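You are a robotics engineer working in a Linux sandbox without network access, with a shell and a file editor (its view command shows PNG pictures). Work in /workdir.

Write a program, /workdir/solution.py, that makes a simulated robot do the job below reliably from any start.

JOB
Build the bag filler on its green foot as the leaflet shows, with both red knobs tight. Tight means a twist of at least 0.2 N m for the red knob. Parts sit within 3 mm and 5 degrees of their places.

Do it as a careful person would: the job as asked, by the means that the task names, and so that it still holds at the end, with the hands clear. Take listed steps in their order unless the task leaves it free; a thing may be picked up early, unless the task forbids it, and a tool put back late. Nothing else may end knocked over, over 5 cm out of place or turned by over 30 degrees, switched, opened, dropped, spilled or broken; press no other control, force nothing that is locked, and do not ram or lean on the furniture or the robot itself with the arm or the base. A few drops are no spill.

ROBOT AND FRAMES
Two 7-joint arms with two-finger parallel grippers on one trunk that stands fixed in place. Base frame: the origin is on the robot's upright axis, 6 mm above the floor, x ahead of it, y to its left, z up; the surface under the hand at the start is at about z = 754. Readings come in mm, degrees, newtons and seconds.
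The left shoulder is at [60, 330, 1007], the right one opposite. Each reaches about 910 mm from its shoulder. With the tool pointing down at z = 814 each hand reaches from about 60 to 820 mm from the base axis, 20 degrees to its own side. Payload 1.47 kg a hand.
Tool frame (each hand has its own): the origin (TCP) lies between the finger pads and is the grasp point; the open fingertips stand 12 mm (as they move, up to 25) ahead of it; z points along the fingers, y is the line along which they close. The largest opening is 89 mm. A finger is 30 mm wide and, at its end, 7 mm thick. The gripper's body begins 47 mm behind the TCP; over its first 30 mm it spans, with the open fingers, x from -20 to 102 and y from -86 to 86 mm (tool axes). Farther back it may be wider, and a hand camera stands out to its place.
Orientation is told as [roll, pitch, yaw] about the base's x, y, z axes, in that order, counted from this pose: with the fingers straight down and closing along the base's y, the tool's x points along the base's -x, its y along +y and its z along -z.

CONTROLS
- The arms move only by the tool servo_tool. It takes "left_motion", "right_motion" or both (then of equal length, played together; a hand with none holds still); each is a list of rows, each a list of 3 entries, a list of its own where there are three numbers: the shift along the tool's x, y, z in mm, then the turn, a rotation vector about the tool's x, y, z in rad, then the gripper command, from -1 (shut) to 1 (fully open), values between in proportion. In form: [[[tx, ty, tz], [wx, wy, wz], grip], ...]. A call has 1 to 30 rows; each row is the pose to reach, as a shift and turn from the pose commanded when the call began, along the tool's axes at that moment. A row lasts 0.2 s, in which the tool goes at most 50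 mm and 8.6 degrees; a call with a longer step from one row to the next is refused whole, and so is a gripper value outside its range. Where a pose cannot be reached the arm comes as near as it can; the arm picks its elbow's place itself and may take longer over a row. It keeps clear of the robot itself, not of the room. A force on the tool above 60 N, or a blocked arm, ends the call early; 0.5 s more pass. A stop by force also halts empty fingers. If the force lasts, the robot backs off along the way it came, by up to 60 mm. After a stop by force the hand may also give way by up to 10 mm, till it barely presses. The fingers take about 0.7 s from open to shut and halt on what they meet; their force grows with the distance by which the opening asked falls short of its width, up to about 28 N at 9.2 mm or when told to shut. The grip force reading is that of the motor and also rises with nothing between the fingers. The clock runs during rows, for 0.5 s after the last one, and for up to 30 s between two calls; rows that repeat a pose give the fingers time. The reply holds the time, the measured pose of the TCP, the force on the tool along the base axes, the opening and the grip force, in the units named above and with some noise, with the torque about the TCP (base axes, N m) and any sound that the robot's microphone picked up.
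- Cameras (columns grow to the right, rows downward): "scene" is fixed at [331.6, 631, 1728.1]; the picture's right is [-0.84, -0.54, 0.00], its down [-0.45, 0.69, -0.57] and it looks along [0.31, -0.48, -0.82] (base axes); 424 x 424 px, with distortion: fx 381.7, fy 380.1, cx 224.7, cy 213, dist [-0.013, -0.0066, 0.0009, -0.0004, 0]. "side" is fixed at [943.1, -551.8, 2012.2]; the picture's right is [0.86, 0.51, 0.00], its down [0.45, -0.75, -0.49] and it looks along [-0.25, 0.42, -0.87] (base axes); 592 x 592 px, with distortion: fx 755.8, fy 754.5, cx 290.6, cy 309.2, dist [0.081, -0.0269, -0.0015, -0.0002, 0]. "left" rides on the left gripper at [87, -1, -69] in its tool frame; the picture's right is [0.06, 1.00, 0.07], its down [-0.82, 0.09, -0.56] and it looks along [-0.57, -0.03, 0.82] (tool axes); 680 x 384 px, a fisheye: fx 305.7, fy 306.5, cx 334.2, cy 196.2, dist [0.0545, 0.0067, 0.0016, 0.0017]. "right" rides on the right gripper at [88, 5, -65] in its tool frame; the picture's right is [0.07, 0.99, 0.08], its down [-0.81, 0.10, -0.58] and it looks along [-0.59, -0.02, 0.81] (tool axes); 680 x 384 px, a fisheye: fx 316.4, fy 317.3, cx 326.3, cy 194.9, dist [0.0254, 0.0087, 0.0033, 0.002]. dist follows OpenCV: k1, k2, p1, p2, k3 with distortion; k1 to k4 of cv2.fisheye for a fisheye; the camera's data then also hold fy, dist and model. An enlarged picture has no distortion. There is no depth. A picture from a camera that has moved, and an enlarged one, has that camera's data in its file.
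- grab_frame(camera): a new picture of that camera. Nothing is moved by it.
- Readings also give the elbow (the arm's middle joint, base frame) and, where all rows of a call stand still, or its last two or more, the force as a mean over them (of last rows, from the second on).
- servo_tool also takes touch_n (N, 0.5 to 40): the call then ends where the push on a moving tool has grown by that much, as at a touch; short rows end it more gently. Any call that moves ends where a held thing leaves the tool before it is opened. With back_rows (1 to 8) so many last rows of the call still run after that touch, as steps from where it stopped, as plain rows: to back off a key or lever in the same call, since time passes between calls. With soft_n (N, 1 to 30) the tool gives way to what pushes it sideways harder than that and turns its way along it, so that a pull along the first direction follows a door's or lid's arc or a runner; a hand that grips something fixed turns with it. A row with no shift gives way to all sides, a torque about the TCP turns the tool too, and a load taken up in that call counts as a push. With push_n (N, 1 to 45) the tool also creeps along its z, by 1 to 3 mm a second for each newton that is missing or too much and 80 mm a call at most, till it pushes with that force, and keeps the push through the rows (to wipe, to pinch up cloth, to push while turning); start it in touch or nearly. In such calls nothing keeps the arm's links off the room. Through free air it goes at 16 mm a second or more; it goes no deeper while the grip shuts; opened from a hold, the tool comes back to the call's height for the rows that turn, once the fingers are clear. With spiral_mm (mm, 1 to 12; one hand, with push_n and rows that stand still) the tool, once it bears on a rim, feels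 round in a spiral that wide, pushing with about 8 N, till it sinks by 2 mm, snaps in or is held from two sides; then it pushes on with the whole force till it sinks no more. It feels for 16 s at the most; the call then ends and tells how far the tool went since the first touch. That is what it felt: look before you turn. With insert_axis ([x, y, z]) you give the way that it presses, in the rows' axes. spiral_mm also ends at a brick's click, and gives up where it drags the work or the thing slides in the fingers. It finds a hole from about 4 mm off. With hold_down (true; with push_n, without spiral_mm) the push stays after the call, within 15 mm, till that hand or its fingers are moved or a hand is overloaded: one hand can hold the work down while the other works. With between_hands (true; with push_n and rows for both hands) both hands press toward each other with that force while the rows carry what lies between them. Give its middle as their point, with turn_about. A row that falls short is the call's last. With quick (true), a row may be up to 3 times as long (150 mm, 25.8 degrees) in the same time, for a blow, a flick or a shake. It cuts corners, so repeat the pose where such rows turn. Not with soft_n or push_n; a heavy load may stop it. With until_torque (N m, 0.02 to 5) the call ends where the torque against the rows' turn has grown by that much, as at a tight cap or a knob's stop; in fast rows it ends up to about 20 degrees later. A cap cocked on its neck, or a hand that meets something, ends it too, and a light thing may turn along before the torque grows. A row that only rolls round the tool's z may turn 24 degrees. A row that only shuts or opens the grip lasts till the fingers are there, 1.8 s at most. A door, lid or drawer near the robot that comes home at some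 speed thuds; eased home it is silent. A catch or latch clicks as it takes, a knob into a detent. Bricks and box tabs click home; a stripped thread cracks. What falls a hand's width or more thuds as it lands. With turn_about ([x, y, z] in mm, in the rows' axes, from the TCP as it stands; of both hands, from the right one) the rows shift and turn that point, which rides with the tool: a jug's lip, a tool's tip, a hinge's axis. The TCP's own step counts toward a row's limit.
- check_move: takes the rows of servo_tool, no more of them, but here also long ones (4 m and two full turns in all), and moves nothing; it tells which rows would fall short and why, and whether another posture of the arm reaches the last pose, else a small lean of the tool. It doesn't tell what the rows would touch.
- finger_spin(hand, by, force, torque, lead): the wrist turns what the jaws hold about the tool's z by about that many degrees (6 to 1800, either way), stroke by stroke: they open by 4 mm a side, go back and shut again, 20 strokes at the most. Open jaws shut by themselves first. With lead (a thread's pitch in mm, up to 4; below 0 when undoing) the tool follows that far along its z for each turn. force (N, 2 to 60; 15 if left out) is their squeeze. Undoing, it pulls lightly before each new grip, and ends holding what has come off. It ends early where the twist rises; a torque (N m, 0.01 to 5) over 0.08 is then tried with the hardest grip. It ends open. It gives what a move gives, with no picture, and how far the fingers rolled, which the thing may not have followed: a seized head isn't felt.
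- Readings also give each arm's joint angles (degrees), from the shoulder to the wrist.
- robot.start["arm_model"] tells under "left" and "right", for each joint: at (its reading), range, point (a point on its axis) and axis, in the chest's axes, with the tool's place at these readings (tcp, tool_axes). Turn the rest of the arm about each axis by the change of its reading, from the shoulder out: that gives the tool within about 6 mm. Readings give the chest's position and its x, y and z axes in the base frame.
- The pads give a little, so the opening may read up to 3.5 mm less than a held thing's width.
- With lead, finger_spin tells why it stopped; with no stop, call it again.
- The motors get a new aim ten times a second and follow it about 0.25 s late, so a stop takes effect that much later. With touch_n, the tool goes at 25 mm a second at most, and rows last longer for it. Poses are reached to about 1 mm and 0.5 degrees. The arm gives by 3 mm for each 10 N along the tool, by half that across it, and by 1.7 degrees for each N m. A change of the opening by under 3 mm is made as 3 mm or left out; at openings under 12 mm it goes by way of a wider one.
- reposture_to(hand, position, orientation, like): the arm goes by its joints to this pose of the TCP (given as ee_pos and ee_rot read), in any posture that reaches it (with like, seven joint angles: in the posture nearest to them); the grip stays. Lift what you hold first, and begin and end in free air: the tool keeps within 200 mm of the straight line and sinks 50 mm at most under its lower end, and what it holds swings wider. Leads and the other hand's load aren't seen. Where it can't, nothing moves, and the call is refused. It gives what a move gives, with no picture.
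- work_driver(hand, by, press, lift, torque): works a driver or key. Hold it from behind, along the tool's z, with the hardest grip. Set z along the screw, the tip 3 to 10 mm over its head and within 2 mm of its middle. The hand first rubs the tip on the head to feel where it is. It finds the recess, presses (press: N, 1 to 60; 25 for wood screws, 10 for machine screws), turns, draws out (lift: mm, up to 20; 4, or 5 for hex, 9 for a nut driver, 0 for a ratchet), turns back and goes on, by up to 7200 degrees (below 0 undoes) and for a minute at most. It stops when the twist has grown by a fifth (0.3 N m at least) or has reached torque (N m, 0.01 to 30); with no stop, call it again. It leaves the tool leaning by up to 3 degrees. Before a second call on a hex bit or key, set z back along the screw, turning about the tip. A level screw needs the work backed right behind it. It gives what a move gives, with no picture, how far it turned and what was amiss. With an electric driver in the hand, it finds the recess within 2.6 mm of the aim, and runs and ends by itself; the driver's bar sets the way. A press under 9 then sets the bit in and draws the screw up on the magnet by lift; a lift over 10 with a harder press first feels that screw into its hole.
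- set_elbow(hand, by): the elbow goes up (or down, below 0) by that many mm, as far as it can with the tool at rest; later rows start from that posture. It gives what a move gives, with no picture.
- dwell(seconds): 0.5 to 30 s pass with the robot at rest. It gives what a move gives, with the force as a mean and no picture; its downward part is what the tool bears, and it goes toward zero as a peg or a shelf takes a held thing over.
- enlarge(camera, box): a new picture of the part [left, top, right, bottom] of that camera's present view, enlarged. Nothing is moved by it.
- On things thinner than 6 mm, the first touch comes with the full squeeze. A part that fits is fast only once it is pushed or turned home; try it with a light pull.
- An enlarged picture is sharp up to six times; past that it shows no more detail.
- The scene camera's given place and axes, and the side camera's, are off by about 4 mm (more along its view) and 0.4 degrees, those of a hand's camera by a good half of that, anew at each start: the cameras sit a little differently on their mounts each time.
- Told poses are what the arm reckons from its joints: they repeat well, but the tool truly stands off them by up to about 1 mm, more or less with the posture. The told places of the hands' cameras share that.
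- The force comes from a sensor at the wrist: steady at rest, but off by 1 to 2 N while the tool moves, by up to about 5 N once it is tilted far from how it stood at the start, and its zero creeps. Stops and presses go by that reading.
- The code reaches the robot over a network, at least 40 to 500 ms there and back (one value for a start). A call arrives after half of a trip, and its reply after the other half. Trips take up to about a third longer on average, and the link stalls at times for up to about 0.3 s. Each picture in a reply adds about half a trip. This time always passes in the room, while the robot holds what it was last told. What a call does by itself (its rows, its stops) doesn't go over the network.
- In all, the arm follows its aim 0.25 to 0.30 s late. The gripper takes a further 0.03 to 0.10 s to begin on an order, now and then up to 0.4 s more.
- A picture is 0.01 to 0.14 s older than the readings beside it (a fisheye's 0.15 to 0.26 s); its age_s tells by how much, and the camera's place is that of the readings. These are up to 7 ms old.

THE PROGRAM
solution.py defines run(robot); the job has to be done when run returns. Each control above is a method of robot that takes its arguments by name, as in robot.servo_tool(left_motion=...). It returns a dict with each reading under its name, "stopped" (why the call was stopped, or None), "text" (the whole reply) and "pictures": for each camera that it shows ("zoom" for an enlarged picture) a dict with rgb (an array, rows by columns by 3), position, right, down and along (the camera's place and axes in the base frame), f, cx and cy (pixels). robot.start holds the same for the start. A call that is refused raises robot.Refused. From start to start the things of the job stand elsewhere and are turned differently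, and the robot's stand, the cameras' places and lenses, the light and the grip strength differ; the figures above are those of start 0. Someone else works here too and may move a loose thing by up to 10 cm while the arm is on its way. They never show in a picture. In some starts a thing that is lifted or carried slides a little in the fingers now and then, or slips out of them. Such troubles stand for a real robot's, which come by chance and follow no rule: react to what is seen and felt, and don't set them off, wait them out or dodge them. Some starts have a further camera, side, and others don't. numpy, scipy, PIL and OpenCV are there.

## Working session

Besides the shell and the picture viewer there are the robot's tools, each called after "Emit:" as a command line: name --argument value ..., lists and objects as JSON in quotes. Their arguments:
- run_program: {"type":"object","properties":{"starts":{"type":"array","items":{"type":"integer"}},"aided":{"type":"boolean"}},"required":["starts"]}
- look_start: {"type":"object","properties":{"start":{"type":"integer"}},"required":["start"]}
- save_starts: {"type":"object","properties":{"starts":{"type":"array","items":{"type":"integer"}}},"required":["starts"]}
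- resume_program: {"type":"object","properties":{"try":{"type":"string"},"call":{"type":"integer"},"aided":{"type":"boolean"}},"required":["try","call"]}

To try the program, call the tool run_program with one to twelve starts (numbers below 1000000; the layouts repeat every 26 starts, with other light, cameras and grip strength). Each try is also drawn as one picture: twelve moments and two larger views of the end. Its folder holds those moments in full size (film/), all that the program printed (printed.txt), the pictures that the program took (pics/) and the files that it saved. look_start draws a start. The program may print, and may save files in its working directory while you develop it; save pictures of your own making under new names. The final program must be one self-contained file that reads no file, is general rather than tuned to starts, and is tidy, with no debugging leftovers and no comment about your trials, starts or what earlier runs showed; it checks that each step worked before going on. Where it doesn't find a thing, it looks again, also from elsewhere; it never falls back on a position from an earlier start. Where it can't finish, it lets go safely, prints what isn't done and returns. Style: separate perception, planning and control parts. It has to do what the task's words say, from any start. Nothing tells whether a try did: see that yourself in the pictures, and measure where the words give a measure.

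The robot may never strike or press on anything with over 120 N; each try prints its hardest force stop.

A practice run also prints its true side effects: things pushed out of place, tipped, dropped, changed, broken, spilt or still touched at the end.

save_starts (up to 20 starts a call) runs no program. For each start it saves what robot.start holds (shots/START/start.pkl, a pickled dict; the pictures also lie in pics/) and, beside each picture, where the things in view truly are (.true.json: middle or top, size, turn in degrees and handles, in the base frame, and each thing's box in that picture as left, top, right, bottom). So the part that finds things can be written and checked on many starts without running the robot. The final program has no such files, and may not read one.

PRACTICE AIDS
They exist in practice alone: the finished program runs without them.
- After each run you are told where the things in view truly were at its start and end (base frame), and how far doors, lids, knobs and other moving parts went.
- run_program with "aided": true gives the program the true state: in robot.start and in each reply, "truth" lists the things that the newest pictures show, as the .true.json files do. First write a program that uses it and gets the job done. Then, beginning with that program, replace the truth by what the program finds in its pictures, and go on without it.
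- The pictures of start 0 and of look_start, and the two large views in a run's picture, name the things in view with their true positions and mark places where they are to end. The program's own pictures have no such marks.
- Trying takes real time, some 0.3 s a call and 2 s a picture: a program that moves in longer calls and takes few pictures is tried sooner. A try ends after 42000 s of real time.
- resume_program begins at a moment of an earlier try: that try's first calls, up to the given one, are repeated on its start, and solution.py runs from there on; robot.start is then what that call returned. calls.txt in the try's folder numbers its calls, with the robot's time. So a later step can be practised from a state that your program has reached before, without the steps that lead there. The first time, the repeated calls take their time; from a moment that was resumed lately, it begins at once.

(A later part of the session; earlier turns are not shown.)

```bash
cd /workdir && cat src/e_planning.py
```

```text
# =============================================================================================
# Planning: reach, clearance, grasps and ways
# =============================================================================================

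SHOULDERS = {"left": np.array([60.0, 330.0, 1007.0]), "right": np.array([60.0, -330.0, 1007.0])}
WRIST_BACK, WRIST_ASIDE, ARM_LENGTH = 247.0, 76.0, 649.0
CAMERA_BOXES = [Box((62, -28, -120), (130, 28, -54)), Box((30, -15, -165), (110, 15, -95))]
DOWN = turn("y", 180)
LIFT = 55.0

# tool is the tool's pose in the part's frame; it comes in along its z, from approach mm away.
Grasp = namedtuple("Grasp", "tool width opening approach cost")
# stopover is where the part is laid down to be taken anew, or None if it goes to its place.
Transfer = namedtuple("Transfer", "cost side grasp tool stopover")
Tow = namedtuple("Tow", "cost side grasp tools")


def cheapest(options):
    """The option whose first entry, its cost, is least; None if none is possible."""
    return min((option for option in options if option and option[0] < np.inf), key=lambda o: o[0], default=None)


def wrist_from_shoulder(side, position, pointing):
    return position - WRIST_BACK * pointing - SHOULDERS[side]


def slack(side, tool):
    """How much farther the arm could stretch at a tool pose."""
    wrist = wrist_from_shoulder(side, tool[:3, 3], tool[:3, 2]) @ tool[:3, :3]
    return ARM_LENGTH - np.hypot(wrist[2], norm(wrist[:2]) - WRIST_ASIDE)


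def stance_of(side, tool):
    """A tool pose as position, lean (about x and y) and roll; the last joint follows the roll."""
    lean = aligning(-UP, tool[:3, 2])
    roll = heading((inv(lean) @ tool @ DOWN)[:3, 0]) - heading(wrist_from_shoulder(side, tool[:3, 3], tool[:3, 2]))
    return np.r_[tool[:3, 3], np.degrees(vector_of(lean)[:2]), roll % 360]


def tool_at(side, stance):
    lean = pose(stance[:3], rotation_of(np.radians([*stance[3:5], 0])))
    return lean @ turn("z", stance[5] + heading(wrist_from_shoulder(side, lean[:3, 3], -lean[:3, 2]))) @ DOWN


def strain(side, tool):
    """How awkward a tool pose is for the arm: 0 if easy, infinite if out of reach."""
    spare, lean = slack(side, tool), np.degrees(np.arccos(np.clip(-tool[2, 2], -1, 1)))
    if spare < 8 or lean > 61:
        return np.inf
    twist = abs(stance_of(side, tool)[5] - 180) + 0.4 * lean
    return np.inf if twist > 145 else max(0, 30 - spare) / 15 + (lean / 35) ** 2 + (max(0, twist - 100) / 45) ** 2


def backed(tool, distance):
    return tool @ shift(0, 0, -distance)


def balls(points, radius):
    return np.c_[points, np.full(len(points), radius)]


@functools.lru_cache(maxsize=None)
def hand_hull(*openings):
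    """Balls (x, y, z, radius) in the tool frame that cover fingers, gripper, camera and wrist."""
    hull = [balls(box.skin(step), 0) for opening in openings
            for box, step in zip(gripper_boxes(opening), (5, 5, 8, 8))]
    hull += [balls(box.skin(14), 4) for box in gripper_boxes(max(openings))[4:] + CAMERA_BOXES]
    return np.vstack(hull + [balls(circle(WRIST_ASIDE, -WRIST_BACK, step=30)[:, :3], 55)])


class Room:
    """The table and the things on it, as obstacles."""

    def __init__(self, table, things):
        self.table = table
        self.bounds = [(thing, thing.skin.min(0), thing.skin.max(0)) for thing in things]

    def gaps(self, hull, where, horizon):
        """The distances from a hull to the table and to each thing, as far as the horizon."""
        points, radii = carry(where, hull[:, :3]), hull[:, 3]
        lows, highs = points - (radii + horizon)[:, None], points + (radii + horizon)[:, None]
        lowest, highest = lows.min(0), highs.max(0)
        result = np.full(len(self.bounds) + 1, float(horizon))
        result[-1] = (points[:, 2] - radii).min() - self.table
        for index, (thing, low, high) in enumerate(self.bounds):
            if (highest > low).all() and (lowest < high).all():
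                near = ((highs > low) & (lows < high)).all(1)
                result[index] = (thing.distance(points[near]) - radii[near]).min(initial=horizon)
        return np.minimum(result, horizon)

    def crowding(self, hull, poses, horizon, least):
        """A cost that grows as the hull comes near things, infinite if it comes nearer than least."""
        nearest = np.inf
        for where in poses:
            nearest = np.minimum(nearest, self.gaps(hull, where, horizon))
            if nearest.min() < least:
                return np.inf
        return float(((1 - nearest / horizon) ** 2).sum())


def grasps(shape, width, spares, options):
    """Grasps that close along a shape's y, with the camera on either side.

    An option is (lean from the shape's axis, a point of the shape's frame, the tool's x of that
    spot on the fingertips which comes to lie there, cost). spares are extra openings, widest first.
    """
    result = []
    for (lean, point, along, cost), (rank, spare), roll in itertools.product(options, enumerate(spares), (0, 180)):
        tool = pose(point) @ turn("y", lean) @ DOWN @ shift(-along, 0, -fingertip(width)) @ turn("z", roll)
        body = hand_hull(width)[hand_hull(width)[:, 3] > 0]
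        body = body[body[:, 2] < -45]
        skin = carry(inv(tool), shape.skin)
        approach = fingertip(width) - skin[abs(skin[:, 0]) < 20, 2].min() + 25
        if shape.distance(carry(tool, body[:, :3])).min() > 4:
            result.append(Grasp(tool, width, width + spare, approach, cost + rank))
    return result


def beyond(z, lean, depth):
    """The point that fingertips reach which pass a shape's axis at height z by depth."""
    return UP * z - depth * turn("y", lean)[:3, 2]


GRASPS = {
    LEG: grasps(LEG, 18, (26, 12),
                [(lean, beyond(106, lean, 18), 0, lean / 30) for lean in (0, 15, 30, 45)]
                + [(lean, (-6.5, 0, 88), 15, 2) for lean in (45, 58)]
                + [(70, (-6.5, 0, 76), 15, 2), (90, (-6.5, 0, 64), 0, 1), (115, (-6.5, 0, 56), -15, 2)]),
    CUP: grasps(CUP, 52, (26, 10),
                [(lean, beyond(80, lean, 15), 0, lean / 40) for lean in (0, 15, 30, 45, 58)]
                + [(lean, beyond(50, lean, 14), 0, 1) for lean in (70, 90, 110)]
                + [(lean, beyond(20, lean, 15), 0, 1.5) for lean in (122, 135)]),
    PLATE: grasps(PLATE, 52, (22, 9),
                  [(0, (x, 0, z), 0, abs(x) / 15 + (z > 0)) for x in (0, 14, -14, 28, -28) for z in (-3, 1.7)]
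                  + [(lean, (8, 0, z), -15, 3 + (z > 0)) for lean in (15, 30) for z in (-5, 1.7)]),
    KNOB: grasps(KNOB, 31, (20, 9),
                 [(0, (0, 0, 4.5), 0, 0), (22, beyond(14, 22, 6), 0, 1.5), (45, beyond(14, 45, 2.5), 0, 3),
                  (70, beyond(14, 70, 8), 0, 2.5), (90, beyond(14, 90, 11), 0, 2), (115, (-8, 0, 18), 15, 4),
                  (130, (-5, 0, 18), 15, 4), (180, (0, 0, 17.5), 0, 2)]),
    HOPPER: grasps(HOPPER, 4, (26, 14),
                   [(0, (0, 43, 83), 0, 0)]
                   + [(lean, (15 - 0.3 * lean, 43, 81), -15, 1.5 + lean / 40) for lean in (20, 35, 50)])
    + grasps(HOPPER, 33, (30, 20),
             [(70, beyond(12, 70, 9), 0, 2.5)] + [(lean, beyond(16, lean, 9), 0, 2) for lean in (90, 110, 128)]),
}
TOW_GRASP = grasps(FOOT, 32, (20,), [(0, (SOCKET_X, 0, SLAB_TOP + 4), 0, 0)])[0]
LYING_TILTS = {LEG: (0, 90), CUP: (0, 90), PLATE: (0,), KNOB: (0, 54), HOPPER: (0, 70)}


def equivalents(shape, where):
    """The poses in which a shape is just as it is at this one."""
    if not shape.period and abs(where[2, 2]) < 0.95:
        where = where @ turn("z", heading(where[2, :2]))
    return [where @ turn("z", spin) for spin in range(0, 360, shape.period or 15)]


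def paced(stances, step, angle):
    """Stances along a way through the given ones, a row apart, starting and ending gently."""
    moves = np.diff(stances, axis=0)
    lengths = norm(moves[:, :3], axis=1)
    turns = norm(moves[:, 3:5], axis=1) + abs(moves[:, 5]) + norm(moves[:, :2], axis=1) / 6
    marks = np.r_[0, np.cumsum(np.maximum(lengths / step, turns / angle) + 1e-6)]
    rows = np.arange(int(marks[-1]) + 3)
    speeds = np.minimum(np.minimum(rows + 1, rows[::-1] + 1) / 3, 1)
    times = np.cumsum(speeds) / speeds.sum() * marks[-1]
    return np.stack([np.interp(times, marks, column) for column in np.transpose(stances)], 1)


class Planner:
    """Chooses poses and ways from what the scene holds. It moves nothing."""

    def __init__(self, scene):
        self.scene, self.failed = scene, []

    def room(self, *left_out):
        return Room(self.scene.table, self.scene.others(*left_out))

    def setbacks(self, tool):
        """A cost for each time that something went wrong at about this pose."""
        return 1.5 * sum(distance < 25 and angle < 25 for distance, angle in (gap(tool, other) for other in self.failed))

    def handling(self, side, shape, where, grasp, room, preference=lambda tool: 0.0):
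        """The best (cost, tool pose) for taking or leaving a shape at a pose with a grasp."""
        options = []
        for same in equivalents(shape, where):
            tool = same @ grasp.tool
            cost = strain(side, tool)
            if cost < np.inf:
                cost = max(cost, strain(side, backed(tool, grasp.approach)), strain(side, raised(tool, LIFT)))
                options.append((cost + self.setbacks(tool) + preference(tool), tool))
        best, hull = None, hand_hull(grasp.width, grasp.opening)
        for cost, tool in sorted(options, key=lambda option: option[0]):
            if cost >= (best[0] if best else np.inf):
                break
            poses = [tool, backed(tool, grasp.approach / 2), backed(tool, grasp.approach), raised(tool, LIFT / 2)]
            best = cheapest([best, (cost + 3 * room.crowding(hull, poses, 14, 1.2), tool)])
        return best

    def direct(self, shape, where, target, room, sides):
        """The best way to bring a shape from a pose to its target in one grasp."""
        best = None
        for grasp, side in itertools.product(sorted(GRASPS[shape], key=lambda grasp: grasp.cost), sides):
            if (best and grasp.cost >= best.cost) or (shape is KNOB and grasp.tool[2, 2] > -0.99):
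                continue
            pick = self.handling(side, shape, where, grasp, room)
            place = pick and self.handling(side, shape, target, grasp, room)
            if place:
                best = cheapest([best, Transfer(grasp.cost + pick[0] + place[0], side, grasp, pick[1], None)])
        return best

    def stopovers(self, thing):
        """Poses (cost, pose) in which a thing could lie on a bare part of the table, handy for both arms."""
        room, reach = self.room(thing), thing.shape.radius + 110
        post = balls(np.array([[0.0, 0.0, 0.0]]), 0)

        def unhandiness(spot):
            free = min(room.gaps(post, pose(spot + UP * z), reach)[:-1].min() for z in (10, 80))
            far = max(norm((spot - shoulder)[:2]) for shoulder in SHOULDERS.values())
            return 4 * (reach - free) + max(0, far - 620) + 0.15 * norm(spot - thing.centre) + 0.3 * abs(spot[0] - 500)

        spots = []
        for spot in sorted(self.scene.bare_spots, key=unhandiness)[:40]:
            if len(spots) < 2 and all(norm(spot - other) > 120 for other in spots):
                spots.append(spot)
        for spot, tilt in itertools.product(spots, LYING_TILTS[thing.shape]):
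            for yaw in range(0, 360 if tilt else thing.shape.period or 1, 45):
                where = thing.shape.resting(*spot, (tilt, 0), yaw)
                lowest = carry(where, thing.shape.skin)[:, 2].min()
                yield unhandiness(spot) / 100, raised(where, self.scene.table - lowest)

    def transfer(self, thing, target, sides=tuple(SHOULDERS)):
        """How to move a part: to its target, else to a stopover on the way; with no target, just aside."""
        shape, room = thing.shape, self.room(thing)
        best = None if target is None else self.direct(shape, thing.pose, target, room, sides)
        if best:
            return best
        picks = [(side, grasp, self.handling(side, shape, thing.pose, grasp, room))
                 for side in sides for grasp in GRASPS[shape]]
        for cost, where in self.stopovers(thing):
            first = cheapest(Transfer(cost + grasp.cost + pick[0] + lay[0], side, grasp, pick[1], where)
                             for side, grasp, pick in picks if pick
                             for lay in [self.handling(side, shape, raised(where, 2), grasp, room)] if lay)
            if first and target is not None and (not best or first.cost < best.cost):
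                second = self.direct(shape, where, target, room, SHOULDERS)
                first = second and first._replace(cost=first.cost + second.cost)
            best = cheapest([best, first])
        return best

    def next_transfer(self, step):
        """The part to move next for a step, which may be one that is in the way, and how (None if unknown)."""
        target, parts = self.scene.target(step), self.scene.loose(step.shape)
        plans = [(self.transfer(part, target), part) for part in parts]
        if not any(plan for plan, _ in plans):
            others = [other for shape in GRASPS if shape is not step.shape for other in self.scene.loose(shape)]
            plans = [(self.transfer(other, None), other) for part, other in itertools.product(parts, others)
                     if not self.takeable(part) and self.takeable(part, other)]
        best = cheapest((plan.cost, part, plan) for plan, part in plans if plan)
        return best[1:] if best else (parts[0], None)

    def takeable(self, thing, *left_out):
        room = self.room(thing, *left_out)
        return any(self.handling(side, thing.shape, thing.pose, grasp, room)
                   for side in SHOULDERS for grasp in GRASPS[thing.shape])

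    def placing(self, hand, target, roll=None):
        """The (cost, tool pose) at which a hand's load, as it sits in the fingers, is at a target."""
        roll = hand.stance[5] if roll is None else roll
        return self.handling(hand.side, hand.load.shape, target, hand.grasp._replace(tool=inv(hand.hold)),
                             self.room(hand.load), lambda tool: abs(stance_of(hand.side, tool)[5] - roll) / 90)

    def lifting(self, hand):
        """Where to lift a load just taken: straight up, or aslant from under what hangs over it."""
        load = balls(carry(hand.hold, hand.load.shape.skin), 0)
        room = self.room(hand.load)
        if room.gaps(load, hand.tool, 10).min() < -4:
            return raised(hand.tool, LIFT)
        hull, options = np.vstack([load, hand_hull(hand.grasp.width)]), []
        for slant, way in [(0, 0), *itertools.product((0.4, 0.9), range(0, 360, 45))]:
            end = pose(LIFT * (UP + slant * turn("z", way)[:3, 0])) @ hand.tool
            poses = [between(hand.tool, end, share) for share in (0.2, 0.4, 0.6, 0.8, 1)]
            options.append((0.3 * slant + room.crowding(hull, poses, 8, -np.inf) + (slack(hand.side, end) < 5) * 9, end))
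        return cheapest(options)[1]

    def way(self, hand, goal):
        """Tool poses, a row apart, that lead a hand over all things to a goal; None if there is no way."""
        side, room, hull = hand.side, self.room(hand.load), hand_hull(round(hand.opening))
        if hand.load:
            hull = np.vstack([hull, balls(carry(hand.hold, hand.load.shape.skin), 0)])
        start, end = hand.stance, stance_of(side, goal)

        def above(stance, level, inward):
            """The stance raised to a level and drawn toward the shoulder, at least till it is in reach."""
            toward = np.r_[unit((SHOULDERS[side] - stance[:3])[:2]), 0, 0, 0, 0]
            stance = np.r_[stance[:2], max(level, stance[2]), stance[3:]] + inward * toward
            return next((stance + more * toward for more in range(0, 200, 5)
                         if slack(side, tool_at(side, stance + more * toward)) > 10), stance)

        least = min(4.0, *[room.gaps(hull, where, 10).min() - 1 for where in (hand.tool, goal)])
        levels = np.arange(min(start[2], end[2]) + 30, 1170, 45)
        ways = [[start, end]] + [[start, above(start, level, inward), above(end, level, 0), end]
                                 for inward in (0, 60) for level in levels]
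        best = None
        for stances in ways:
            cost = norm(np.diff(stances, axis=0)[:, :3], axis=1).sum() / 400
            if best and cost >= best[0]:
                continue
            poses = [tool_at(side, stance) for stance in paced(stances, 18, 9)]
            if min(slack(side, where) for where in poses) > min(3, slack(side, hand.tool) - 1):
                cost += sum(room.crowding(hull, [where], 45, least) for where in poses)
                best = cheapest([best, (cost, stances)])
        return best and [tool_at(side, stance) for stance in paced(best[1], 28 if hand.load else 44, 7.5)]

    def viewpoint(self, hand, things, earlier):
        """A tool pose from which the hand's camera sees the things well, and otherwise than earlier views."""
        points = np.vstack([thing.skin for thing in things])
        middle = (points.min(0) + points.max(0)) / 2
        distance = 0.8 * norm(points - middle, axis=1).max() + 75
        outward = unit((middle - SHOULDERS[hand.side]) * (1, 1, 0))
        room, hull, options = self.room(), hand_hull(round(hand.opening)), []
        for lean, roll, farther in itertools.product((0, 15, 30, 45), range(40, 321, 35), (0, 50)):
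            swing = lean * np.cross(outward, UP)
            position = middle + (distance + farther) * rotation_of(np.radians(swing))[:, 2]
            tool = tool_at(hand.side, np.r_[position, swing[:2], roll])
            eye = (tool @ hand.mount)[:3, 3]
            parallax = min([angle_between(eye - middle, view.eye - middle) for view in earlier] + [40])
            cost = strain(hand.side, tool) + self.setbacks(tool) + farther / 100 + abs(roll - hand.stance[5]) / 400
            options.append((cost + 4 * (1 - parallax / 40) + (not earlier) * max(0, 1 - abs(roll - 180) / 70), tool))
        best = None
        for cost, tool in sorted(options, key=lambda option: option[0]):
            if cost >= (best[0] if best else np.inf):
                break
            camera = Camera(hand.lens, tool @ hand.mount, [(gripper_boxes(hand.opening), tool)])
            traces = [Trace(camera, [(thing.shape, thing.pose)], self.scene.screens(thing)) for thing in things]
            hidden = 1 - np.mean([len(trace.points) / trace.whole for trace in traces])
            best = cheapest([best, (cost + 5 * hidden + 3 * room.crowding(hull, [tool], 50, 15), tool)])

    def nearer_side(self, point):
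        return min(SHOULDERS, key=lambda side: norm(point - SHOULDERS[side]))

    def tow(self):
        """How to draw the bare foot to where the arms reach all its places; None if it is well placed."""
        foot, room = self.scene.foot, self.room(self.scene.foot)
        sides = {shape: self.nearer_side(self.scene.all(shape)[0].centre) for shape in (KNOB, HOPPER)}
        needs = [(sides[KNOB], (x, 0, 235)) for x in (-SOCKET_X, SOCKET_X)] + [(sides[HOPPER], (0, 0, 240))]
        outline = balls(rectangle(105, 55, 8, step=10)[:, :3], 0)

        def shortfall(where):
            return sum(max(0, 25 - slack(side, pose(carry(where, point)) @ DOWN)) for side, point in needs)

        if shortfall(foot.pose) < 8:
            return None
        least = np.minimum(room.gaps(outline, foot.pose, 60)[:-1] - 1, 14)
        hull, best = hand_hull(TOW_GRASP.width, TOW_GRASP.opening), None
        for end, direction in itertools.product((0, 180), range(-105, 106, 15)):
            track, stops = [foot.pose @ turn("z", end)], []
            stride = 5 * (track[0] @ turn("z", direction))[:3, 0]
            while len(track) < 64:
                hitch = carry(track[-1], (SOCKET_X, 0, 0)) + stride
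                axle = carry(track[-1], (SOCKET_X - TRAILING_LENGTH, 0, 0))
                track.append(pose(hitch) @ turn("z", heading(hitch - axle)) @ shift(-SOCKET_X, 0, 0))
                gaps = room.gaps(outline, track[-1], 60)[:-1]
                if (gaps < least).any() or carry(inv(self.scene.edge) @ track[-1], outline[:, :3])[:, 0].min() < 30:
                    break
                cost = shortfall(track[-1]) / 3 + len(track) / 20 + 2 * ((1 - gaps / 60) ** 2).sum()
                if shortfall(track[-1]) < shortfall(foot.pose) - 6:
                    stops.append((cost, len(track)))
            for side, roll in itertools.product(SHOULDERS, (0, 180)) if stops else ():
                cost, length = cheapest(stops)
                tools = [where @ TOW_GRASP.tool @ turn("z", roll) for where in track[:length]]
                cost += max(strain(side, raised(tool, LIFT)) for tool in tools) + self.setbacks(tools[0])
                if cost < (best.cost if best else np.inf):
                    best = cheapest([best, Tow(cost + 3 * room.crowding(hull, tools[::2], 25, 6), side, TOW_GRASP, tools)])
        return best
```

```bash
cd /workdir && cat src/f_control.py; cat dev/build.sh dev/probe.py
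```

```text
# =============================================================================================
# Control: one hand
# =============================================================================================


class Trouble(Exception):
    """Something did not go as planned."""


class Hand:
    """An arm with its gripper and camera. hold is the pose of its load in the tool frame."""

    def __init__(self, robot, side):
        self.robot, self.side, self.sign = robot, side, 1 if side == "left" else -1
        self.load = self.hold = self.grasp = None
        self.read(robot.start)
        self.asked = self.opening
        self.lens = robot.grab_frame(camera=side)["pictures"][side]
        self.mount = inv(self.tool) @ camera_pose(self.lens)
        self.mount_error, self.white = None, np.ones(3)

    def read(self, reply):
        rotation = Rotation.from_euler("xyz", reply[f"{self.side}_ee_rot"], degrees=True).as_matrix()
        self.tool = pose(reply[f"{self.side}_ee_pos"], rotation) @ DOWN
        self.opening = reply[f"{self.side}_gripper_width"]
        self.force = np.array(reply[f"{self.side}_contact_force"])
        self.torque = np.array(reply[f"{self.side}_wrist_torque"])
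        self.stance = stance_of(self.side, self.tool)
        by_joint = 180 + self.sign * reply[f"{self.side}_joint angles"][6]
        self.stance[5] = by_joint + wrapped(self.stance[5] - by_joint)
        if self.load:
            self.load.pose = self.tool @ self.hold
            if self.opening < max(self.grasp.width - 7, 0.5):
                name, self.load = self.load.shape.name, None
                raise Trouble(f"the {name} slipped out of the fingers")

    def play(self, poses, **options):
        """Moves through tool poses, one a row; returns why it was stopped, or None.

        Rows count from the measured pose, so what the arm has fallen short of its aim is made up.
        """
        start, grip = self.tool, float(np.clip(2 * self.asked / FULL_OPENING - 1, -1, 1))
        while poses:
            batch = list(itertools.takewhile(lambda where: gap(start, where)[1] < 140, poses[:30]))
            moves = [inv(start) @ where for where in batch]
            rows = [[move[:3, 3].tolist(), vector_of(move).tolist(), grip] for move in moves]
            reply = self.robot.servo_tool(**{f"{self.side}_motion": rows}, **options)
            self.read(reply)
            if reply["stopped"]:
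                return reply["stopped"]
            start, poses = batch[-1], poses[len(batch):]
        return None

    def glide(self, goal, step=12.0, **options):
        """Moves straight to a goal, step mm a row; returns why it was stopped, or None."""
        distance, angle = gap(self.tool, goal)
        rows = int(max(distance / step, angle / 4)) + 1
        return self.play([between(self.tool, goal, (row + 1) / rows) for row in range(rows)] + [goal], **options)

    def rest(self, rows=3):
        self.play([self.tool] * rows)

    def set_opening(self, opening):
        if abs(opening - self.asked) > 1:
            self.asked = opening
            self.rest(2)

    def take(self, thing, grasp, planned):
        """Shuts the fingers on a thing that lies as grasp says from the tool pose planned."""
        off = inv(self.tool) @ planned
        self.set_opening(0)
        if not max(grasp.width - 4.5, 0.5) < self.opening < grasp.width + 5:
            found = self.opening
            self.set_opening(grasp.opening)
            raise Trouble(f"the fingers closed to {found:.0f} mm on the {thing.shape.name}")
        centred = pose(off[:3, 3] * (1, 0, 1), rotation_of(vector_of(off) * (0, 1, 0)))
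        self.load, self.grasp, self.hold = thing, grasp, centred @ inv(planned) @ thing.pose

    def release(self):
        """Opens the fingers and draws them back from the load."""
        self.load = None
        self.set_opening(self.grasp.opening)
        self.glide(backed(self.tool, self.grasp.approach))

    def view(self, points=None):
        """A new picture: the whole one, or an enlarged one of the part that shows the points."""
        if points is None:
            picture = self.robot.grab_frame(camera=self.side)["pictures"][self.side]
        else:
            camera = Camera(self.lens, self.tool @ self.mount)
            pixels = np.clip(camera.project(points), 0, camera.size)
            half = np.clip(np.ptp(pixels, axis=0).max() / 2 + 22, 40, camera.size[1] / 2)
            middle = np.clip((pixels.min(0) + pixels.max(0)) / 2, half, camera.size - half)
            box = [int(value) for value in (*(middle - half), *(middle + half))]
            picture = self.robot.enlarge(camera=self.side, box=box)["pictures"]["zoom"]
        error = np.eye(4) if self.mount_error is None else self.mount_error
        return View(picture, camera_pose(picture) @ error, self.white, [(gripper_boxes(self.opening), self.tool)])

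    def calibrate(self):
        """Learns the camera's colour cast from the table, and its true place from the fingers."""
        self.white = white_of(self.view().picture["rgb"])
        self.set_opening(FULL_OPENING)
        self.mount_error = mount_error(self.view(carry(self.tool, FINGERS.edges[:, :3])), self.tool)


# =============================================================================================
# Control: the job
# =============================================================================================

# Where the hands look over the table: x, y to the hand's own side, and the camera's forward lean.
OVERVIEWS = [(560, 200, 0), (430, 220, 0), (590, 190, 12)]
FURTHER_OVERVIEWS = [(450, 170, 8), (600, 360, 10)]
OVERVIEW_HEIGHT = 1090.0
HOVER = 22.0
# Sideways offsets that are tried when a part does not go in where it was aimed.
MISSES = [(0, 0), (0, 0), (1.4, 0), (-1.4, 0), (0, 1.4), (0, -1.4)]
TIGHT, TIGHTENING = 0.2, 0.32  # N m
MOST_TROUBLES, MOST_MOVES = 14, 45


class Builder:
    """Works through the leaflet's steps, looking before and after each."""

    def __init__(self, robot):
        self.robot, self.scene = robot, Scene()
        self.planner = Planner(self.scene)
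        self.hands = {side: Hand(robot, side) for side in SHOULDERS}
        self.working = None

    # ----- moving about

    def travel(self, hand, goal):
        way = self.planner.way(hand, goal)
        stopped = hand.play(way + [goal]) if way else "there is no clear way"
        distance, angle = gap(hand.tool, goal)
        if stopped or distance > 15 or angle > 5:
            self.planner.failed.append(goal)
            raise Trouble(f"the {hand.side} hand did not get to its goal: {stopped or 'it fell short'}")

    def park(self, hand):
        goal = tool_at(hand.side, np.array([390, 400 * hand.sign, OVERVIEW_HEIGHT, 0, 0, 180]))
        if gap(hand.tool, goal)[0] > 20:
            self.travel(hand, goal)

    def use(self, side):
        """The hand of a side, with the other one out of its way."""
        for hand in self.hands.values():
            if hand.side != side:
                self.park(hand)
        self.working = self.hands[side]
        return self.working

    def reach_in(self, hand, tool):
        """Brings the open fingers round a thing, feeling for anything in their way."""
        for distance in (14, 4, 0):
            if hand.glide(backed(tool, distance), 5, touch_n=5):
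                self.planner.failed.append(tool)
                raise Trouble("the fingers met something on their way in")

    # ----- looking

    def overlook(self, station):
        """Brings both hands to a station over the table and returns their wide views."""
        x, y, forward = station
        for hand in sorted(self.hands.values(), key=lambda hand: hand.sign * hand.tool[1, 3]):
            lean = angle_between(UP, hand.mount[:3, 2]) + forward
            self.travel(hand, shift(x, y * hand.sign, OVERVIEW_HEIGHT) @ turn("z", 180) @ turn("y", lean) @ DOWN)
            if hand.mount_error is None:
                hand.calibrate()
            hand.set_opening(14)
        return [hand.view() for hand in self.hands.values() if hand.mount_error is not None]

    def survey(self):
        """Finds all things on the table, looking from further stations while a part is missing."""
        stations = OVERVIEWS if self.scene.edge is None else OVERVIEWS[1:]
        views = [view for station in stations[:-1] for view in self.overlook(station)][-2:]
        for station in stations[-1:] + FURTHER_OVERVIEWS:
            views = views[-2:] + self.overlook(station)

            @functools.lru_cache(maxsize=8)
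            def enlarged(area):
                points = patches((area[0] - 40, area[2] + 40), (area[1] - 40, area[3] + 40), self.scene.table + np.r_[0, 100])
                return [hand.view(points) for hand in self.hands.values()]

            self.scene.survey(views, enlarged)
            missing = [shape.name for shape in self.scene.missing() if shape not in (BLOCK, BOARD)]
            if not missing:
                return
        raise Trouble("not found: " + ", ".join(missing))

    def look_at(self, hand, things):
        """Two close views of some things, from different sides."""
        hand.set_opening(FULL_OPENING)
        views = []
        while len(views) < 2:
            tool = self.planner.viewpoint(hand, things, views)
            if tool is None:
                raise Trouble(f"the {things[0].shape.name} is too far off for a close look")
            self.travel(hand, tool)
            views.append(hand.view(np.vstack([thing.skin for thing in things])))
        return views

    def locate(self, hand, thing):
        """Measures a loose thing; returns the views that show it."""
        views = self.look_at(hand, [thing])
        if not self.scene.pin_down(thing, views):
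            self.scene.forget(thing)
            raise Trouble(f"the {thing.shape.name} is not where it was seen")
        return views

    def inspect(self, hand):
        """Measures the foot and each part on it anew."""
        scene, built = self.scene, self.scene.built()
        views = self.look_at(hand, built)
        if scene.refit_built(views, (4, 4, 3, 0.01, 0.01, 4), 4.0 if len(built) == 1 else 2.0) < LIKELY:
            raise Trouble("the foot is not where it was seen")
        scene.table = scene.foot.pose[2, 3]
        for thing in built[1:]:
            shown = support(thing.shape, thing.pose, views, scene.screens(thing))[1]
            if shown > 0.5 and scene.refit(thing, views, 2.0, (1, 1, 1, 1, 1, 10)) < POSSIBLE:
                scene.forget(thing)
                raise Trouble(f"the {thing.shape.name} is not in its place")

    def confirm(self, hand, thing):
        """A new view of a thing, which has to show it where it was measured."""
        view, screens = hand.view(thing.skin), self.scene.screens(thing)
        where = fit(thing.shape, thing.pose, [view], 1.0, (0.6, 0.6, 0.6, 0.3, 0.3, 1), screens)
        if support(thing.shape, where, [view], screens)[0] < 0.4 or not alike(thing.shape, where, thing.pose, 3, 6):
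            raise Trouble(f"the {thing.shape.name} has moved")
        return view

    def check_hold(self, hand, also=()):
        """Sees how the load sits in the fingers; returns the view, which also shows some other points."""
        view = hand.view(np.vstack([hand.load.skin, *also]))
        if self.scene.refit_held(hand.load, view, hand.tool, hand.grasp) < POSSIBLE:
            raise Trouble(f"it is unclear how the {hand.load.shape.name} sits in the fingers")
        hand.hold = inv(hand.tool) @ hand.load.pose
        return view

    # ----- handling parts

    def tow_foot(self, side):
        """Draws the bare foot over the table by one of its sockets."""
        hand, foot = self.use(side), self.scene.foot
        self.inspect(hand)
        tow = self.planner.tow()
        if tow:
            hand = self.use(tow.side)
            hand.set_opening(tow.grasp.opening)
            self.travel(hand, backed(tow.tools[0], tow.grasp.approach))
            self.confirm(hand, foot)
            self.reach_in(hand, tow.tools[0])
            hand.take(foot, tow.grasp, tow.tools[0])
            stopped = hand.play(tow.tools[1:], touch_n=25)
            hand.release()
            if stopped:
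                self.planner.failed.append(tow.tools[0])
                raise Trouble("the foot did not slide freely")

    def pick(self, hand, thing, transfer, views):
        grasp, relative = transfer.grasp, inv(thing.pose) @ transfer.tool
        hand.set_opening(grasp.opening)
        self.travel(hand, backed(transfer.tool, grasp.approach))
        self.scene.refit(thing, views + [self.confirm(hand, thing)], 1.0, (1, 1, 1, 1, 1, 2))
        tool = thing.pose @ relative
        self.reach_in(hand, tool)
        hand.take(thing, grasp, tool)
        if hand.glide(self.planner.lifting(hand), 5, touch_n=12):
            self.planner.failed.append(tool)
            hand.glide(tool, 3, touch_n=15)
            hand.release()
            raise Trouble(f"the {thing.shape.name} did not come free")
        self.check_hold(hand)

    def lower(self, hand, seat, depth):
        """Lowers the load by feel toward the tool pose seat; returns how far above it the tool stopped."""
        for height in (depth + 10, depth + 5, depth + 3):
            if hand.glide(raised(seat, height), 4, touch_n=4):
                break
        else:
            hand.glide(raised(seat, -3), 1.3, touch_n=3.5)
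        return hand.tool[2, 3] - seat[2, 3]

    def lay_down(self, hand, stopover=None):
        """Sets the load down on a bare part of the table."""
        options = [(0.0, stopover)] if stopover is not None else self.planner.stopovers(hand.load)
        placings = [(cost + fall, self.planner.placing(hand, raised(where, fall)))
                    for cost, where in options for fall in (2, 8)]
        best = cheapest((cost + placing[0], placing[1]) for cost, placing in placings if placing)
        if not best:
            raise Trouble(f"there is no place to lay the {hand.load.shape.name} down")
        self.travel(hand, raised(best[1], 35))
        self.lower(hand, raised(best[1], -6), 8)
        hand.glide(raised(hand.tool, 0.7))
        hand.release()

    def aim(self, hand, step, roll=None):
        """Holds the load over its place and looks at both; returns the tool pose that seats it."""
        for _ in range(4):
            target = self.scene.target(step)
            placing = self.planner.placing(hand, target, roll)
            if not placing or (step.shape is KNOB and placing[1][2, 2] > -0.97):
                raise Trouble(f"the {step.name} can't be put in as it is held")
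            hover = raised(placing[1], step.depth + HOVER)
            place = inv(target) @ placing[1] @ hand.hold
            if max(gap(hand.tool, hover)) > 4:
                self.travel(hand, hover)
            view = self.check_hold(hand, [carry(target, corners(35, 35, step.depth))])
            if self.scene.refit_built([view], (0.8, 0.8, 0.1, 0.01, 0.01, 0.15), 1.2) < 0.4:
                raise Trouble("the foot is not where it was seen")
            seat = self.scene.target(step) @ place @ inv(hand.hold)
            if max(gap(seat, placing[1])) < 5:
                return seat
        raise Trouble(f"the {step.name} keeps sliding in the fingers")

    def insert(self, hand, step):
        """Puts the load into its place and lets go once it is seen to be in."""
        for miss in MISSES:
            seat = shift(*miss, 0) @ self.aim(hand, step)
            entered = step.depth - min(6.0, step.depth / 2)
            short = self.lower(hand, seat, step.depth)
            if 1.5 < short < entered:
                hand.glide(raised(hand.tool, -short - 2), 1.3, touch_n=8)
            if short < entered:
                self.check_hold(hand)
                if hand.load.pose[2, 3] - self.scene.target(step)[2, 3] < entered:
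                    hand.glide(raised(hand.tool, 0.7))
                    part = hand.load
                    hand.release()
                    part.pose = raised(part.pose, self.scene.target(step)[2, 3] - part.pose[2, 3])
                    return
            hand.glide(raised(seat, step.depth + HOVER), 5)
        raise Trouble(f"the {step.name} does not go in")

    def start_thread(self, hand, step):
        """Sets the held knob on its stud and turns it until a light pull shows that the thread has taken."""
        for miss in MISSES:
            seat = shift(*miss, FREE_THREAD - 0.7) @ self.aim(hand, step, roll=310)
            hand.rest()
            free = hand.force[2]
            if abs(self.lower(hand, seat, 1.0)) < 4:
                axis, start = hand.load.pose[:3, 3], raised(hand.tool, 0.3 * (hand.force[2] - free - 4))
                hand.play([raised(turned_about(axis, turn("z", -angle)) @ start, -THREAD_PITCH * angle / 360)
                           for angle in np.arange(0, hand.stance[5] - 35, 8)], until_torque=TIGHT)
                screwed = raised(hand.tool, 0.3 * (hand.force[2] - free))
                hand.glide(raised(screwed, 2.5), 1)
                hand.rest()
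                if hand.force[2] < free - 1.0:
                    hand.glide(screwed, 1)
                    knob, hand.load = hand.load, None
                    hand.set_opening(hand.grasp.width + 12)
                    knob.pose = raised(self.scene.target(step), FREE_THREAD - 1.5)
                    return knob
            hand.glide(raised(hand.tool, HOVER), 5)
        raise Trouble(f"the {step.name} does not take on its thread")

    def tighten(self, hand, knob):
        """Spins a knob that is on its thread down with the open fingers round it, until it is tight."""
        grasp = GRASPS[KNOB][0]
        roll = np.clip(hand.stance[5], 120, 240)
        tool = tool_at(hand.side, np.r_[knob.pose[:3, 3] + grasp.tool[:3, 3], 0, 0, roll])
        if gap(hand.tool, tool)[0] > 12:
            hand.set_opening(grasp.opening)
            self.travel(hand, backed(tool, grasp.approach))
            self.reach_in(hand, tool)
        for _ in range(2):
            hand.glide(tool)
        for _ in range(4):
            reply = self.robot.finger_spin(hand=hand.side, by=1800, lead=THREAD_PITCH, torque=TIGHTENING)
            hand.read(reply)
            hand.asked = hand.opening
            knob.tight = "rose to the torque" in (reply["stopped"] or "")
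            if knob.tight:
                break
        knob.pose = raised(knob.pose, max(hand.tool[2, 3] - tool[2, 3], self.scene.table + PLATE_TOP - knob.pose[2, 3]))
        hand.glide(backed(hand.tool, grasp.approach))
        if not knob.tight:
            raise Trouble("the knob does not get tight")

    # ----- the whole job

    def advance(self):
        """Makes the next move; returns True once a last look has shown that all is done."""
        scene, planner = self.scene, self.planner
        steps = scene.open_steps()
        if not steps:
            self.inspect(self.use(self.working.side))
            return not scene.open_steps()
        step, tow = steps[0], len(scene.built()) == 1 and planner.tow()
        if tow:
            self.tow_foot(tow.side)
        elif scene.part_at(step):
            hand = self.use(planner.nearer_side(scene.part_at(step).centre))
            self.inspect(hand)
            if scene.part_at(step):
                self.tighten(hand, scene.part_at(step))
        else:
            self.bring(step)
        return False

    def bring(self, step):
        """Takes a loose part to its place, or to a stopover on the way there."""
        scene, planner = self.scene, self.planner
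        if not scene.loose(step.shape):
            raise Trouble(f"no {step.shape.name} is at hand")
        thing, sketch = planner.next_transfer(step)
        hand = self.use(sketch.side if sketch else planner.nearer_side(thing.centre))
        self.inspect(hand)
        if scene.open_steps()[0] != step:
            return
        views = self.locate(hand, thing)
        plan = planner.transfer(thing, scene.target(step) if thing.shape is step.shape else None, [hand.side])
        if not plan and not planner.next_transfer(step)[1]:
            raise Trouble(f"there is no way to take the {thing.shape.name}")
        if not plan or thing in scene.built():
            return
        self.pick(hand, thing, plan, views)
        if plan.stopover is not None:
            self.lay_down(hand, plan.stopover)
        elif step.shape is KNOB:
            self.tighten(hand, self.start_thread(hand, step))
        else:
            self.insert(hand, step)

    def free_hands(self):
        """Lays down what the hands hold and draws them back from whatever is near."""
        for hand in self.hands.values():
            if hand.load:
                self.lay_down(hand)
            hull = hand_hull(round(hand.opening))
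            if self.planner.room().gaps(hull, hand.tool, 20).min() < 15:
                hand.glide(backed(hand.tool, 60))

    def build(self):
        """Builds the filler; returns the names of the steps that could not be done."""
        troubles, surveyed, done = 0, False, False
        for _ in range(MOST_MOVES):
            try:
                if not surveyed:
                    self.free_hands()
                    self.survey()
                    surveyed = True
                done = self.advance()
            except (Trouble, self.robot.Refused) as trouble:
                print(f"Trouble: {trouble}")
                troubles, surveyed = troubles + 1, False
            if done or troubles > MOST_TROUBLES:
                break
        return [] if done else [step.name for step in self.scene.open_steps()] or ["last check"]

    def stand_clear(self):
        try:
            self.free_hands()
            for hand in self.hands.values():
                self.park(hand)
        except (Trouble, self.robot.Refused) as trouble:
            print(f"The hands could not be cleared: {trouble}")


def run(robot):
    builder = Builder(robot)
    undone = builder.build()
    builder.stand_clear()
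    print("Not done: " + ", ".join(undone) if undone else "The bag filler is built and both knobs are tight.")
#!/bin/bash
# assemble src/ into dev/sol.py; "probe" also writes solution.py with the logging probe, "final" without it
cd /workdir; cat src/[a-z]_*.py > dev/sol.py
if [ "$1" = probe ]; then cat dev/sol.py dev/probe.py > solution.py; [ -n "$2" ] && echo "$2" >> solution.py; fi
if [ "$1" = final ]; then cp dev/sol.py solution.py; fi
true


# ---- development probe ----
import pickle as _pickle, traceback as _tb, time as _time
np.set_printoptions(suppress=True,precision=1,linewidth=200)
_run=run
_S=dict(t=0,pic=-1,truth=None,call=0,rec=[],pics={})
_NAMES={'foot':('green filler foot',18.5),'leg':('square leg',70.75),'cup':('white bag cup',49.5),'plate':('green bridge plate',5),'hopper':('orange hopper',48.5),'knob':('red knob',10.5),'leg block':('leg block',10),'hopper board':('hopper board',23)}
def _log(*a):
    with open('log.txt','a') as f: print(f"{_S['t']:.0f}s #{_S['call']}",*a,file=f)
def _err(thing,views=None):
    if thing.shape.name not in _NAMES: return ''
    n,cz=_NAMES[thing.shape.name];c=carry(thing.pose,[0,0,cz]);T=[t for t in _S['truth'] or [] if t['name']==n]
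    s=f'{thing.shape.name}@{c} tilt {angle_between(UP,thing.pose[:3,2]):.1f}'
    if T: t=min(T,key=lambda t:norm(c-t['centre']));s+=f" err {c-t['centre']} ({t['tilt']})"
    return s
class _Robot:
    def __init__(s,r): s.r=r;s.start=r.start;s.Refused=r.Refused
    def __getattr__(s,name):
        def f(**k):
            _S['call']+=1
            try: r=getattr(s.r,name)(**k)
            except Exception as e: _log('  !!',name,repr(e)[:300]);raise
            _S['t']=r.get('t',_S['t'])
            if r.get('pictures'):
                _S['pic']+=1;p=list(r['pictures'].values())[0];p['id']=_S['pic'];_S['truth']=r.get('truth');_S['pics'][p['id']]=dict({a:b for a,b in p.items() if a!='rgb'},truth=[t for t in r.get('truth') or [] if t['name'] in [v[0] for v in _NAMES.values()]])
            elif 'left_ee_pos' in r:
                h=k.get('hand') or ('left' if 'left_motion' in k else 'right');rows=k.get(h+'_motion',[])
                ex={a:b for a,b in r.items() if a not in('text','truth','pictures','chest position','chest axes','t') and not a.startswith(('left_','right_','stopped')) and 'allow a turn' not in a}
                _log('    .',name[:6],h[0],len(rows),{a:b for a,b in k.items() if 'motion' not in a} or '',r[h+'_ee_pos'],r[h+'_ee_rot'],'F',r[h+'_contact_force'],r[h+'_wrist_torque'],'w',r[h+'_gripper_width'],'J',np.array(r[h+'_joint angles'][4:]).round(),(r['stopped'] or '')[:150],ex or '')
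            return r
        return f
def _wrap(cls,name,snap=False):
    g=getattr(cls,name)
    def f(self,*a,**k):
        t0=_time.process_time()
        if snap:
            def enc(x):
                if isinstance(x,Thing): return ('thing',self.things.index(x))
                if isinstance(x,View): return ('view',x.picture['id'],x.camera,x.white,x.opening,x.screens[0][1])
                if isinstance(x,list) and x and isinstance(x[0],View): return ('list',[enc(v) for v in x])
                if isinstance(x,Grasp): return ('grasp',tuple(x))
                return ('raw',None if callable(x) else x)
            e=dict(f=name,t=_S['t'],table=self.table,edge=self.edge,spots=self.bare_spots,things=[(t.shape.name,t.pose,t.tight) for t in self.things],a=[enc(x) for x in a],k=k);_S['rec'].append(e);n=len(_S['rec'])-1
        else: _log('>',name,*[x.side if isinstance(x,Hand) else x.shape.name if isinstance(x,(Thing,Step)) else f'cost {x.cost:.1f} lean {angle_between(-UP,x.grasp.tool[:3,2]):.0f} at {x.grasp.tool[:3,3]} open {x.grasp.opening} relay {x.stopover is not None}' if isinstance(x,Transfer) else '' for x in a])
        before=a[0].pose if snap and isinstance(a[0],Thing) else self.foot.pose if name=='refit_built' else None
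        r=g(self,*a,**k)
        if snap:
            e['after']=[(t.shape.name,t.pose,t.tight) for t in self.things];th=a[0] if isinstance(a[0],Thing) else self.foot if name=='refit_built' else None
            _log(f'  ={name}[{n}] pic{_S["pic"]}',None if r is None else round(float(r),2),f'{_time.process_time()-t0:.0f}s',*([_err(th),'moved %.1f %.1f'%misfit(th.shape,before,th.pose)] if th else ['\n        '+_err(t) for t in self.things]))
        elif name=='lower': _log('  short %.1f'%r)
        return r
    setattr(cls,name,f)
def run(robot):
    for n in('refit','refit_held','refit_built','survey','pin_down'): _wrap(Scene,n,True)
    for n in('survey','inspect','locate','tow_foot','pick','lower','lay_down','aim','insert','start_thread','tighten'): _wrap(Builder,n)
    v=Hand.view
    def view(self,*a): r=v(self,*a);r.opening=self.opening;r.white=self.white;_S['pics'][r.picture['id']]['view']=('view',r.picture['id'],r.camera,r.white,r.opening,self.tool);return r
    Hand.view=view
    i=Trouble.__init__
    def init(self,m): _log('TROUBLE',m);i(self,m)
    Trouble.__init__=init
    try: _run(_Robot(robot))
    except Exception: print(_tb.format_exc()[-600:]);_log(_tb.format_exc())
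    _log('END');_pickle.dump((_S['rec'],_S['pics']),open('rec.pkl','wb'))
```

```bash
cd /workdir && cat dev/data.py dev/common.py | head -120; ls runs/010_start13 runs/010_start13/pics | head -40; grep -v '    \. ' runs/010_start13/log.txt | cut -c1-200
```

```text
import os; os.environ['OMP_NUM_THREADS']=os.environ['OPENBLAS_NUM_THREADS']='1'
from common import *
from sol import *
import time,sys
cv2.setNumThreads(1)
np.set_printoptions(suppress=True,precision=2,linewidth=170)
RUNS=sorted(glob.glob('/workdir/runs/007_*')+glob.glob('/workdir/runs/008_*'))
NAMES={'green filler foot':(FOOT,18.5),'square leg':(LEG,70.75),'white bag cup':(CUP,49.5),'green bridge plate':(PLATE,5),'orange hopper':(HOPPER,48.5),'red knob':(KNOB,10.5),'leg block':(BLOCK,10),'hopper board':(BOARD,23)}
def loadrun(r):
    P=pickle.load(open(r+'/pics.pkl','rb'));tr={}
    for p in P:
        for t in p['truth'] or []:
            if not any(k[0]==t['name'] and norm(np.array(k[1])-t['centre'])<8 for k in tr): tr[t['name'],tuple(t['centre'])]=t
    W={p['cam']:white_of(p['rgb']) for p in P if p.get('tag')=='survey'}
    return P,list(tr.values()),W
def mkview(p,W,mount=None,screen=True):
    C=camera_pose(p)
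    if mount is not None: C=C@mount[p['cam']]
    return View(p,C,W[p['cam']],[(gripper_boxes(p.get('w',0)),p['tool'])] if screen and 'tool' in p else [])
def overlay(view,bodies,screens=(),im=None):
    im=view.picture['rgb'].copy() if im is None else im
    for b in bodies:
        t=Trace(view,[b],screens)
        for u,m in zip(t.pixels,t.matches()): cv2.circle(im,tuple(int(x) for x in np.round(u*8)),4 if view.fisheye else 11,(0,255,255) if m>.5 else (255,0,255),-1,cv2.LINE_AA,3)
    return im
import pickle, json, glob, numpy as np, cv2
def load(s): return pickle.load(open(f'/workdir/shots/{s}/start.pkl','rb'))
def truth(s):
    out={}
    for f in glob.glob(f'/workdir/shots/{s}/pics/*.true.json'):
        for t in json.load(open(f))['things']:
            out[(t['name'],tuple(t.get('centre',t.get('top'))))]=t
    return [out[k] for k in sorted(out)]
def sheet(ims,path,cols=4,size=420,labels=None):
    out=[]
    for i,im in enumerate(ims):
        k=size/max(im.shape[:2]);im=cv2.resize(im,None,fx=k,fy=k,interpolation=cv2.INTER_AREA if k<1 else cv2.INTER_CUBIC)
        c=np.zeros((size,size,3),np.uint8);c[:im.shape[0],:im.shape[1]]=im[:size,:size]
        cv2.putText(c,str(labels[i] if labels else i),(4,18),0,.6,(255,255,0),2);out.append(c)
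    while len(out)%cols: out.append(out[0]*0)
    cv2.imwrite(path,np.vstack([np.hstack(out[i:i+cols]) for i in range(0,len(out),cols)])[:,:,::-1])
runs/010_start13:
calls.txt
film
film.png
log.txt
pics
printed.txt
rec.pkl
solution.py

runs/010_start13/pics:
000_left.json
000_left.png
000_right.json
000_right.png
000_scene.json
000_scene.png
000_side.json
000_side.png
001_left.json
001_left.png
002_right.json
002_right.png
006_right.json
006_right.png
007_zoom.json
007_zoom.png
013_left.json
013_left.png
014_zoom.json
014_zoom.png
017_left.json
017_left.png
018_right.json
018_right.png
022_left.json
022_left.png
023_right.json
023_right.png
027_left.json
0s #2 > survey
34s #38   =survey[0] pic27 None 31s 
        foot@[557.2   5.  770.9] tilt 0.0 err [ 0.2 -0.  -0.1] (0) 
        hopper@[ 584.4 -175.8  813.2] tilt 3.6 err [-2.6  1.2  1.2] (0) 
        plate@[ 472.9 -260.8  777.7] tilt 0.3 err [-0.1  0.2  1.7] (0) 
        leg block@[523.6 229.8 761.7] tilt 0.8 err [-0.4 -0.2 -1.3] (0) 
        knob@[498.8 207.9 782.8] tilt 1.3 err [-0.2 -0.1 -0.2] (0) 
        knob@[490.5 253.1 782.1] tilt 2.2 err [-0.5  0.1 -0.9] (0) 
        leg@[541.  189.7 830.1] tilt 0.6 err [-0.  -1.3  0.1] (0) 
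        leg@[367.2  76.8 763. ] tilt 90.3 err [-173.8 -114.2  -67. ] (0) 
        hopper board@[ 555.4 -233.5  777.1] tilt 0.4 err [0.4 0.5 1.1] (0) 
        cup@[ 663.7 -298.5  810.2] tilt 0.2 err [-0.3 -0.5  0.2] (0) 
        
34s #38 > tow_foot 
76s #39 > inspect left
88s #44   =refit_built[1] pic29 0.61 0s foot@[557.2   4.8 772.3] tilt 0.0 err [ 0.2 -0.2  1.3] (0) moved 1.4 0.0
108s #54 > inspect left
120s #59   =refit_built[2] pic32 0.59 0s foot@[562.8  34.3 772.3] tilt 0.3 err [-0.2 -0.7  1.3] (0) moved 3.4 0.9
120s #59 > locate left leg
129s #63   =refit[4] pic34 0.88 0s leg@[541.  190.  830.7] tilt 0.0 err [-0.  -1.   0.7] (0) moved 0.7 0.6
129s #63   =pin_down[3] pic34 1.0 0s leg@[541.  190.  830.7] tilt 0.0 err [-0.  -1.   0.7] (0) moved 0.7 0.6
129s #63 > pick left leg cost 0.0 lean 0 at [ -0.    0.  113.3] open 44 relay False 
138s #67   =refit[5] pic35 0.91 0s leg@[541.  190.1 830.6] tilt 0.0 err [-0.  -0.9  0.6] (0) moved 0.1 0.0
150s #73   =refit_held[6] pic36 0.89 0s leg@[542.4 192.3 883.1] tilt 1.0 err [ 0.4  2.3 -1.9] (0) moved 3.9 1.0
150s #73 > insert left leg
150s #73 > aim left leg
154s #75   =refit_held[7] pic37 0.89 0s leg@[641.7  30.3 881.8] tilt 0.5 err [-0.3  2.3 -1.2] (1) moved 0.4 0.2
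154s #75   =refit_built[8] pic37 0.78 0s foot@[562.6  34.6 772.2] tilt 0.3 err [-0.4 -0.4  1.2] (0) moved 0.5 0.0
154s #75 > lower left  
163s #79   short 5.4
165s #81   =refit_held[9] pic38 0.9 0s leg@[643.1  34.  833.8] tilt 1.9 err [ 0.1  5.  -2.2] (1) moved 2.6 1.8
171s #84 > inspect left
182s #90   =refit_built[10] pic40 0.44 0s foot@[563.1  33.9 773.7] tilt 0.3 err [ 0.1 -1.1  2.7] (0) moved 1.8 0.1
182s #90 TROUBLE the foot is not where it was seen
182s #90 > survey
200s #107   =survey[11] pic52 None 3s 
        leg@[642.7  33.3 835. ] tilt 2.0 err [-0.3  3.3 -1. ] (0) 
        foot@[562.6  33.9 770.8] tilt 0.0 err [-0.4 -1.1 -0.2] (0) 
        hopper@[ 585.  -175.7  813.4] tilt 2.8 err [-2.   1.3  1.4] (0) 
        plate@[ 472.8 -261.2  778.1] tilt 0.3 err [-0.2 -0.2  2.1] (0) 
        leg block@[523.7 229.3 761.8] tilt 0.3 err [-0.3 -0.7 -1.2] (0) 
        knob@[498.7 207.6 782.7] tilt 1.2 err [-0.3 -0.4 -0.3] (0) 
        knob@[490.4 253.1 781.8] tilt 2.2 err [-0.6 -0.9 -1.2] (0) 
        leg@[554.8 263.8 830.7] tilt 6.8 err [-1.2  4.8  0.7] (0) 
        hopper board@[ 555.1 -233.7  777.4] tilt 0.3 err [0.1 0.3 1.4] (0) 
        cup@[ 662.8 -297.7  811.7] tilt 1.0 err [-1.2  0.3  1.7] (0) 
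        
210s #108 > inspect left
226s #114   =refit_built[12] pic54 0.45 0s foot@[563.   34.1 773.3] tilt 0.0 err [ 0.  -0.9  2.3] (0) moved 2.6 0.3
226s #114 TROUBLE the foot is not where it was seen
232s #115 END
```

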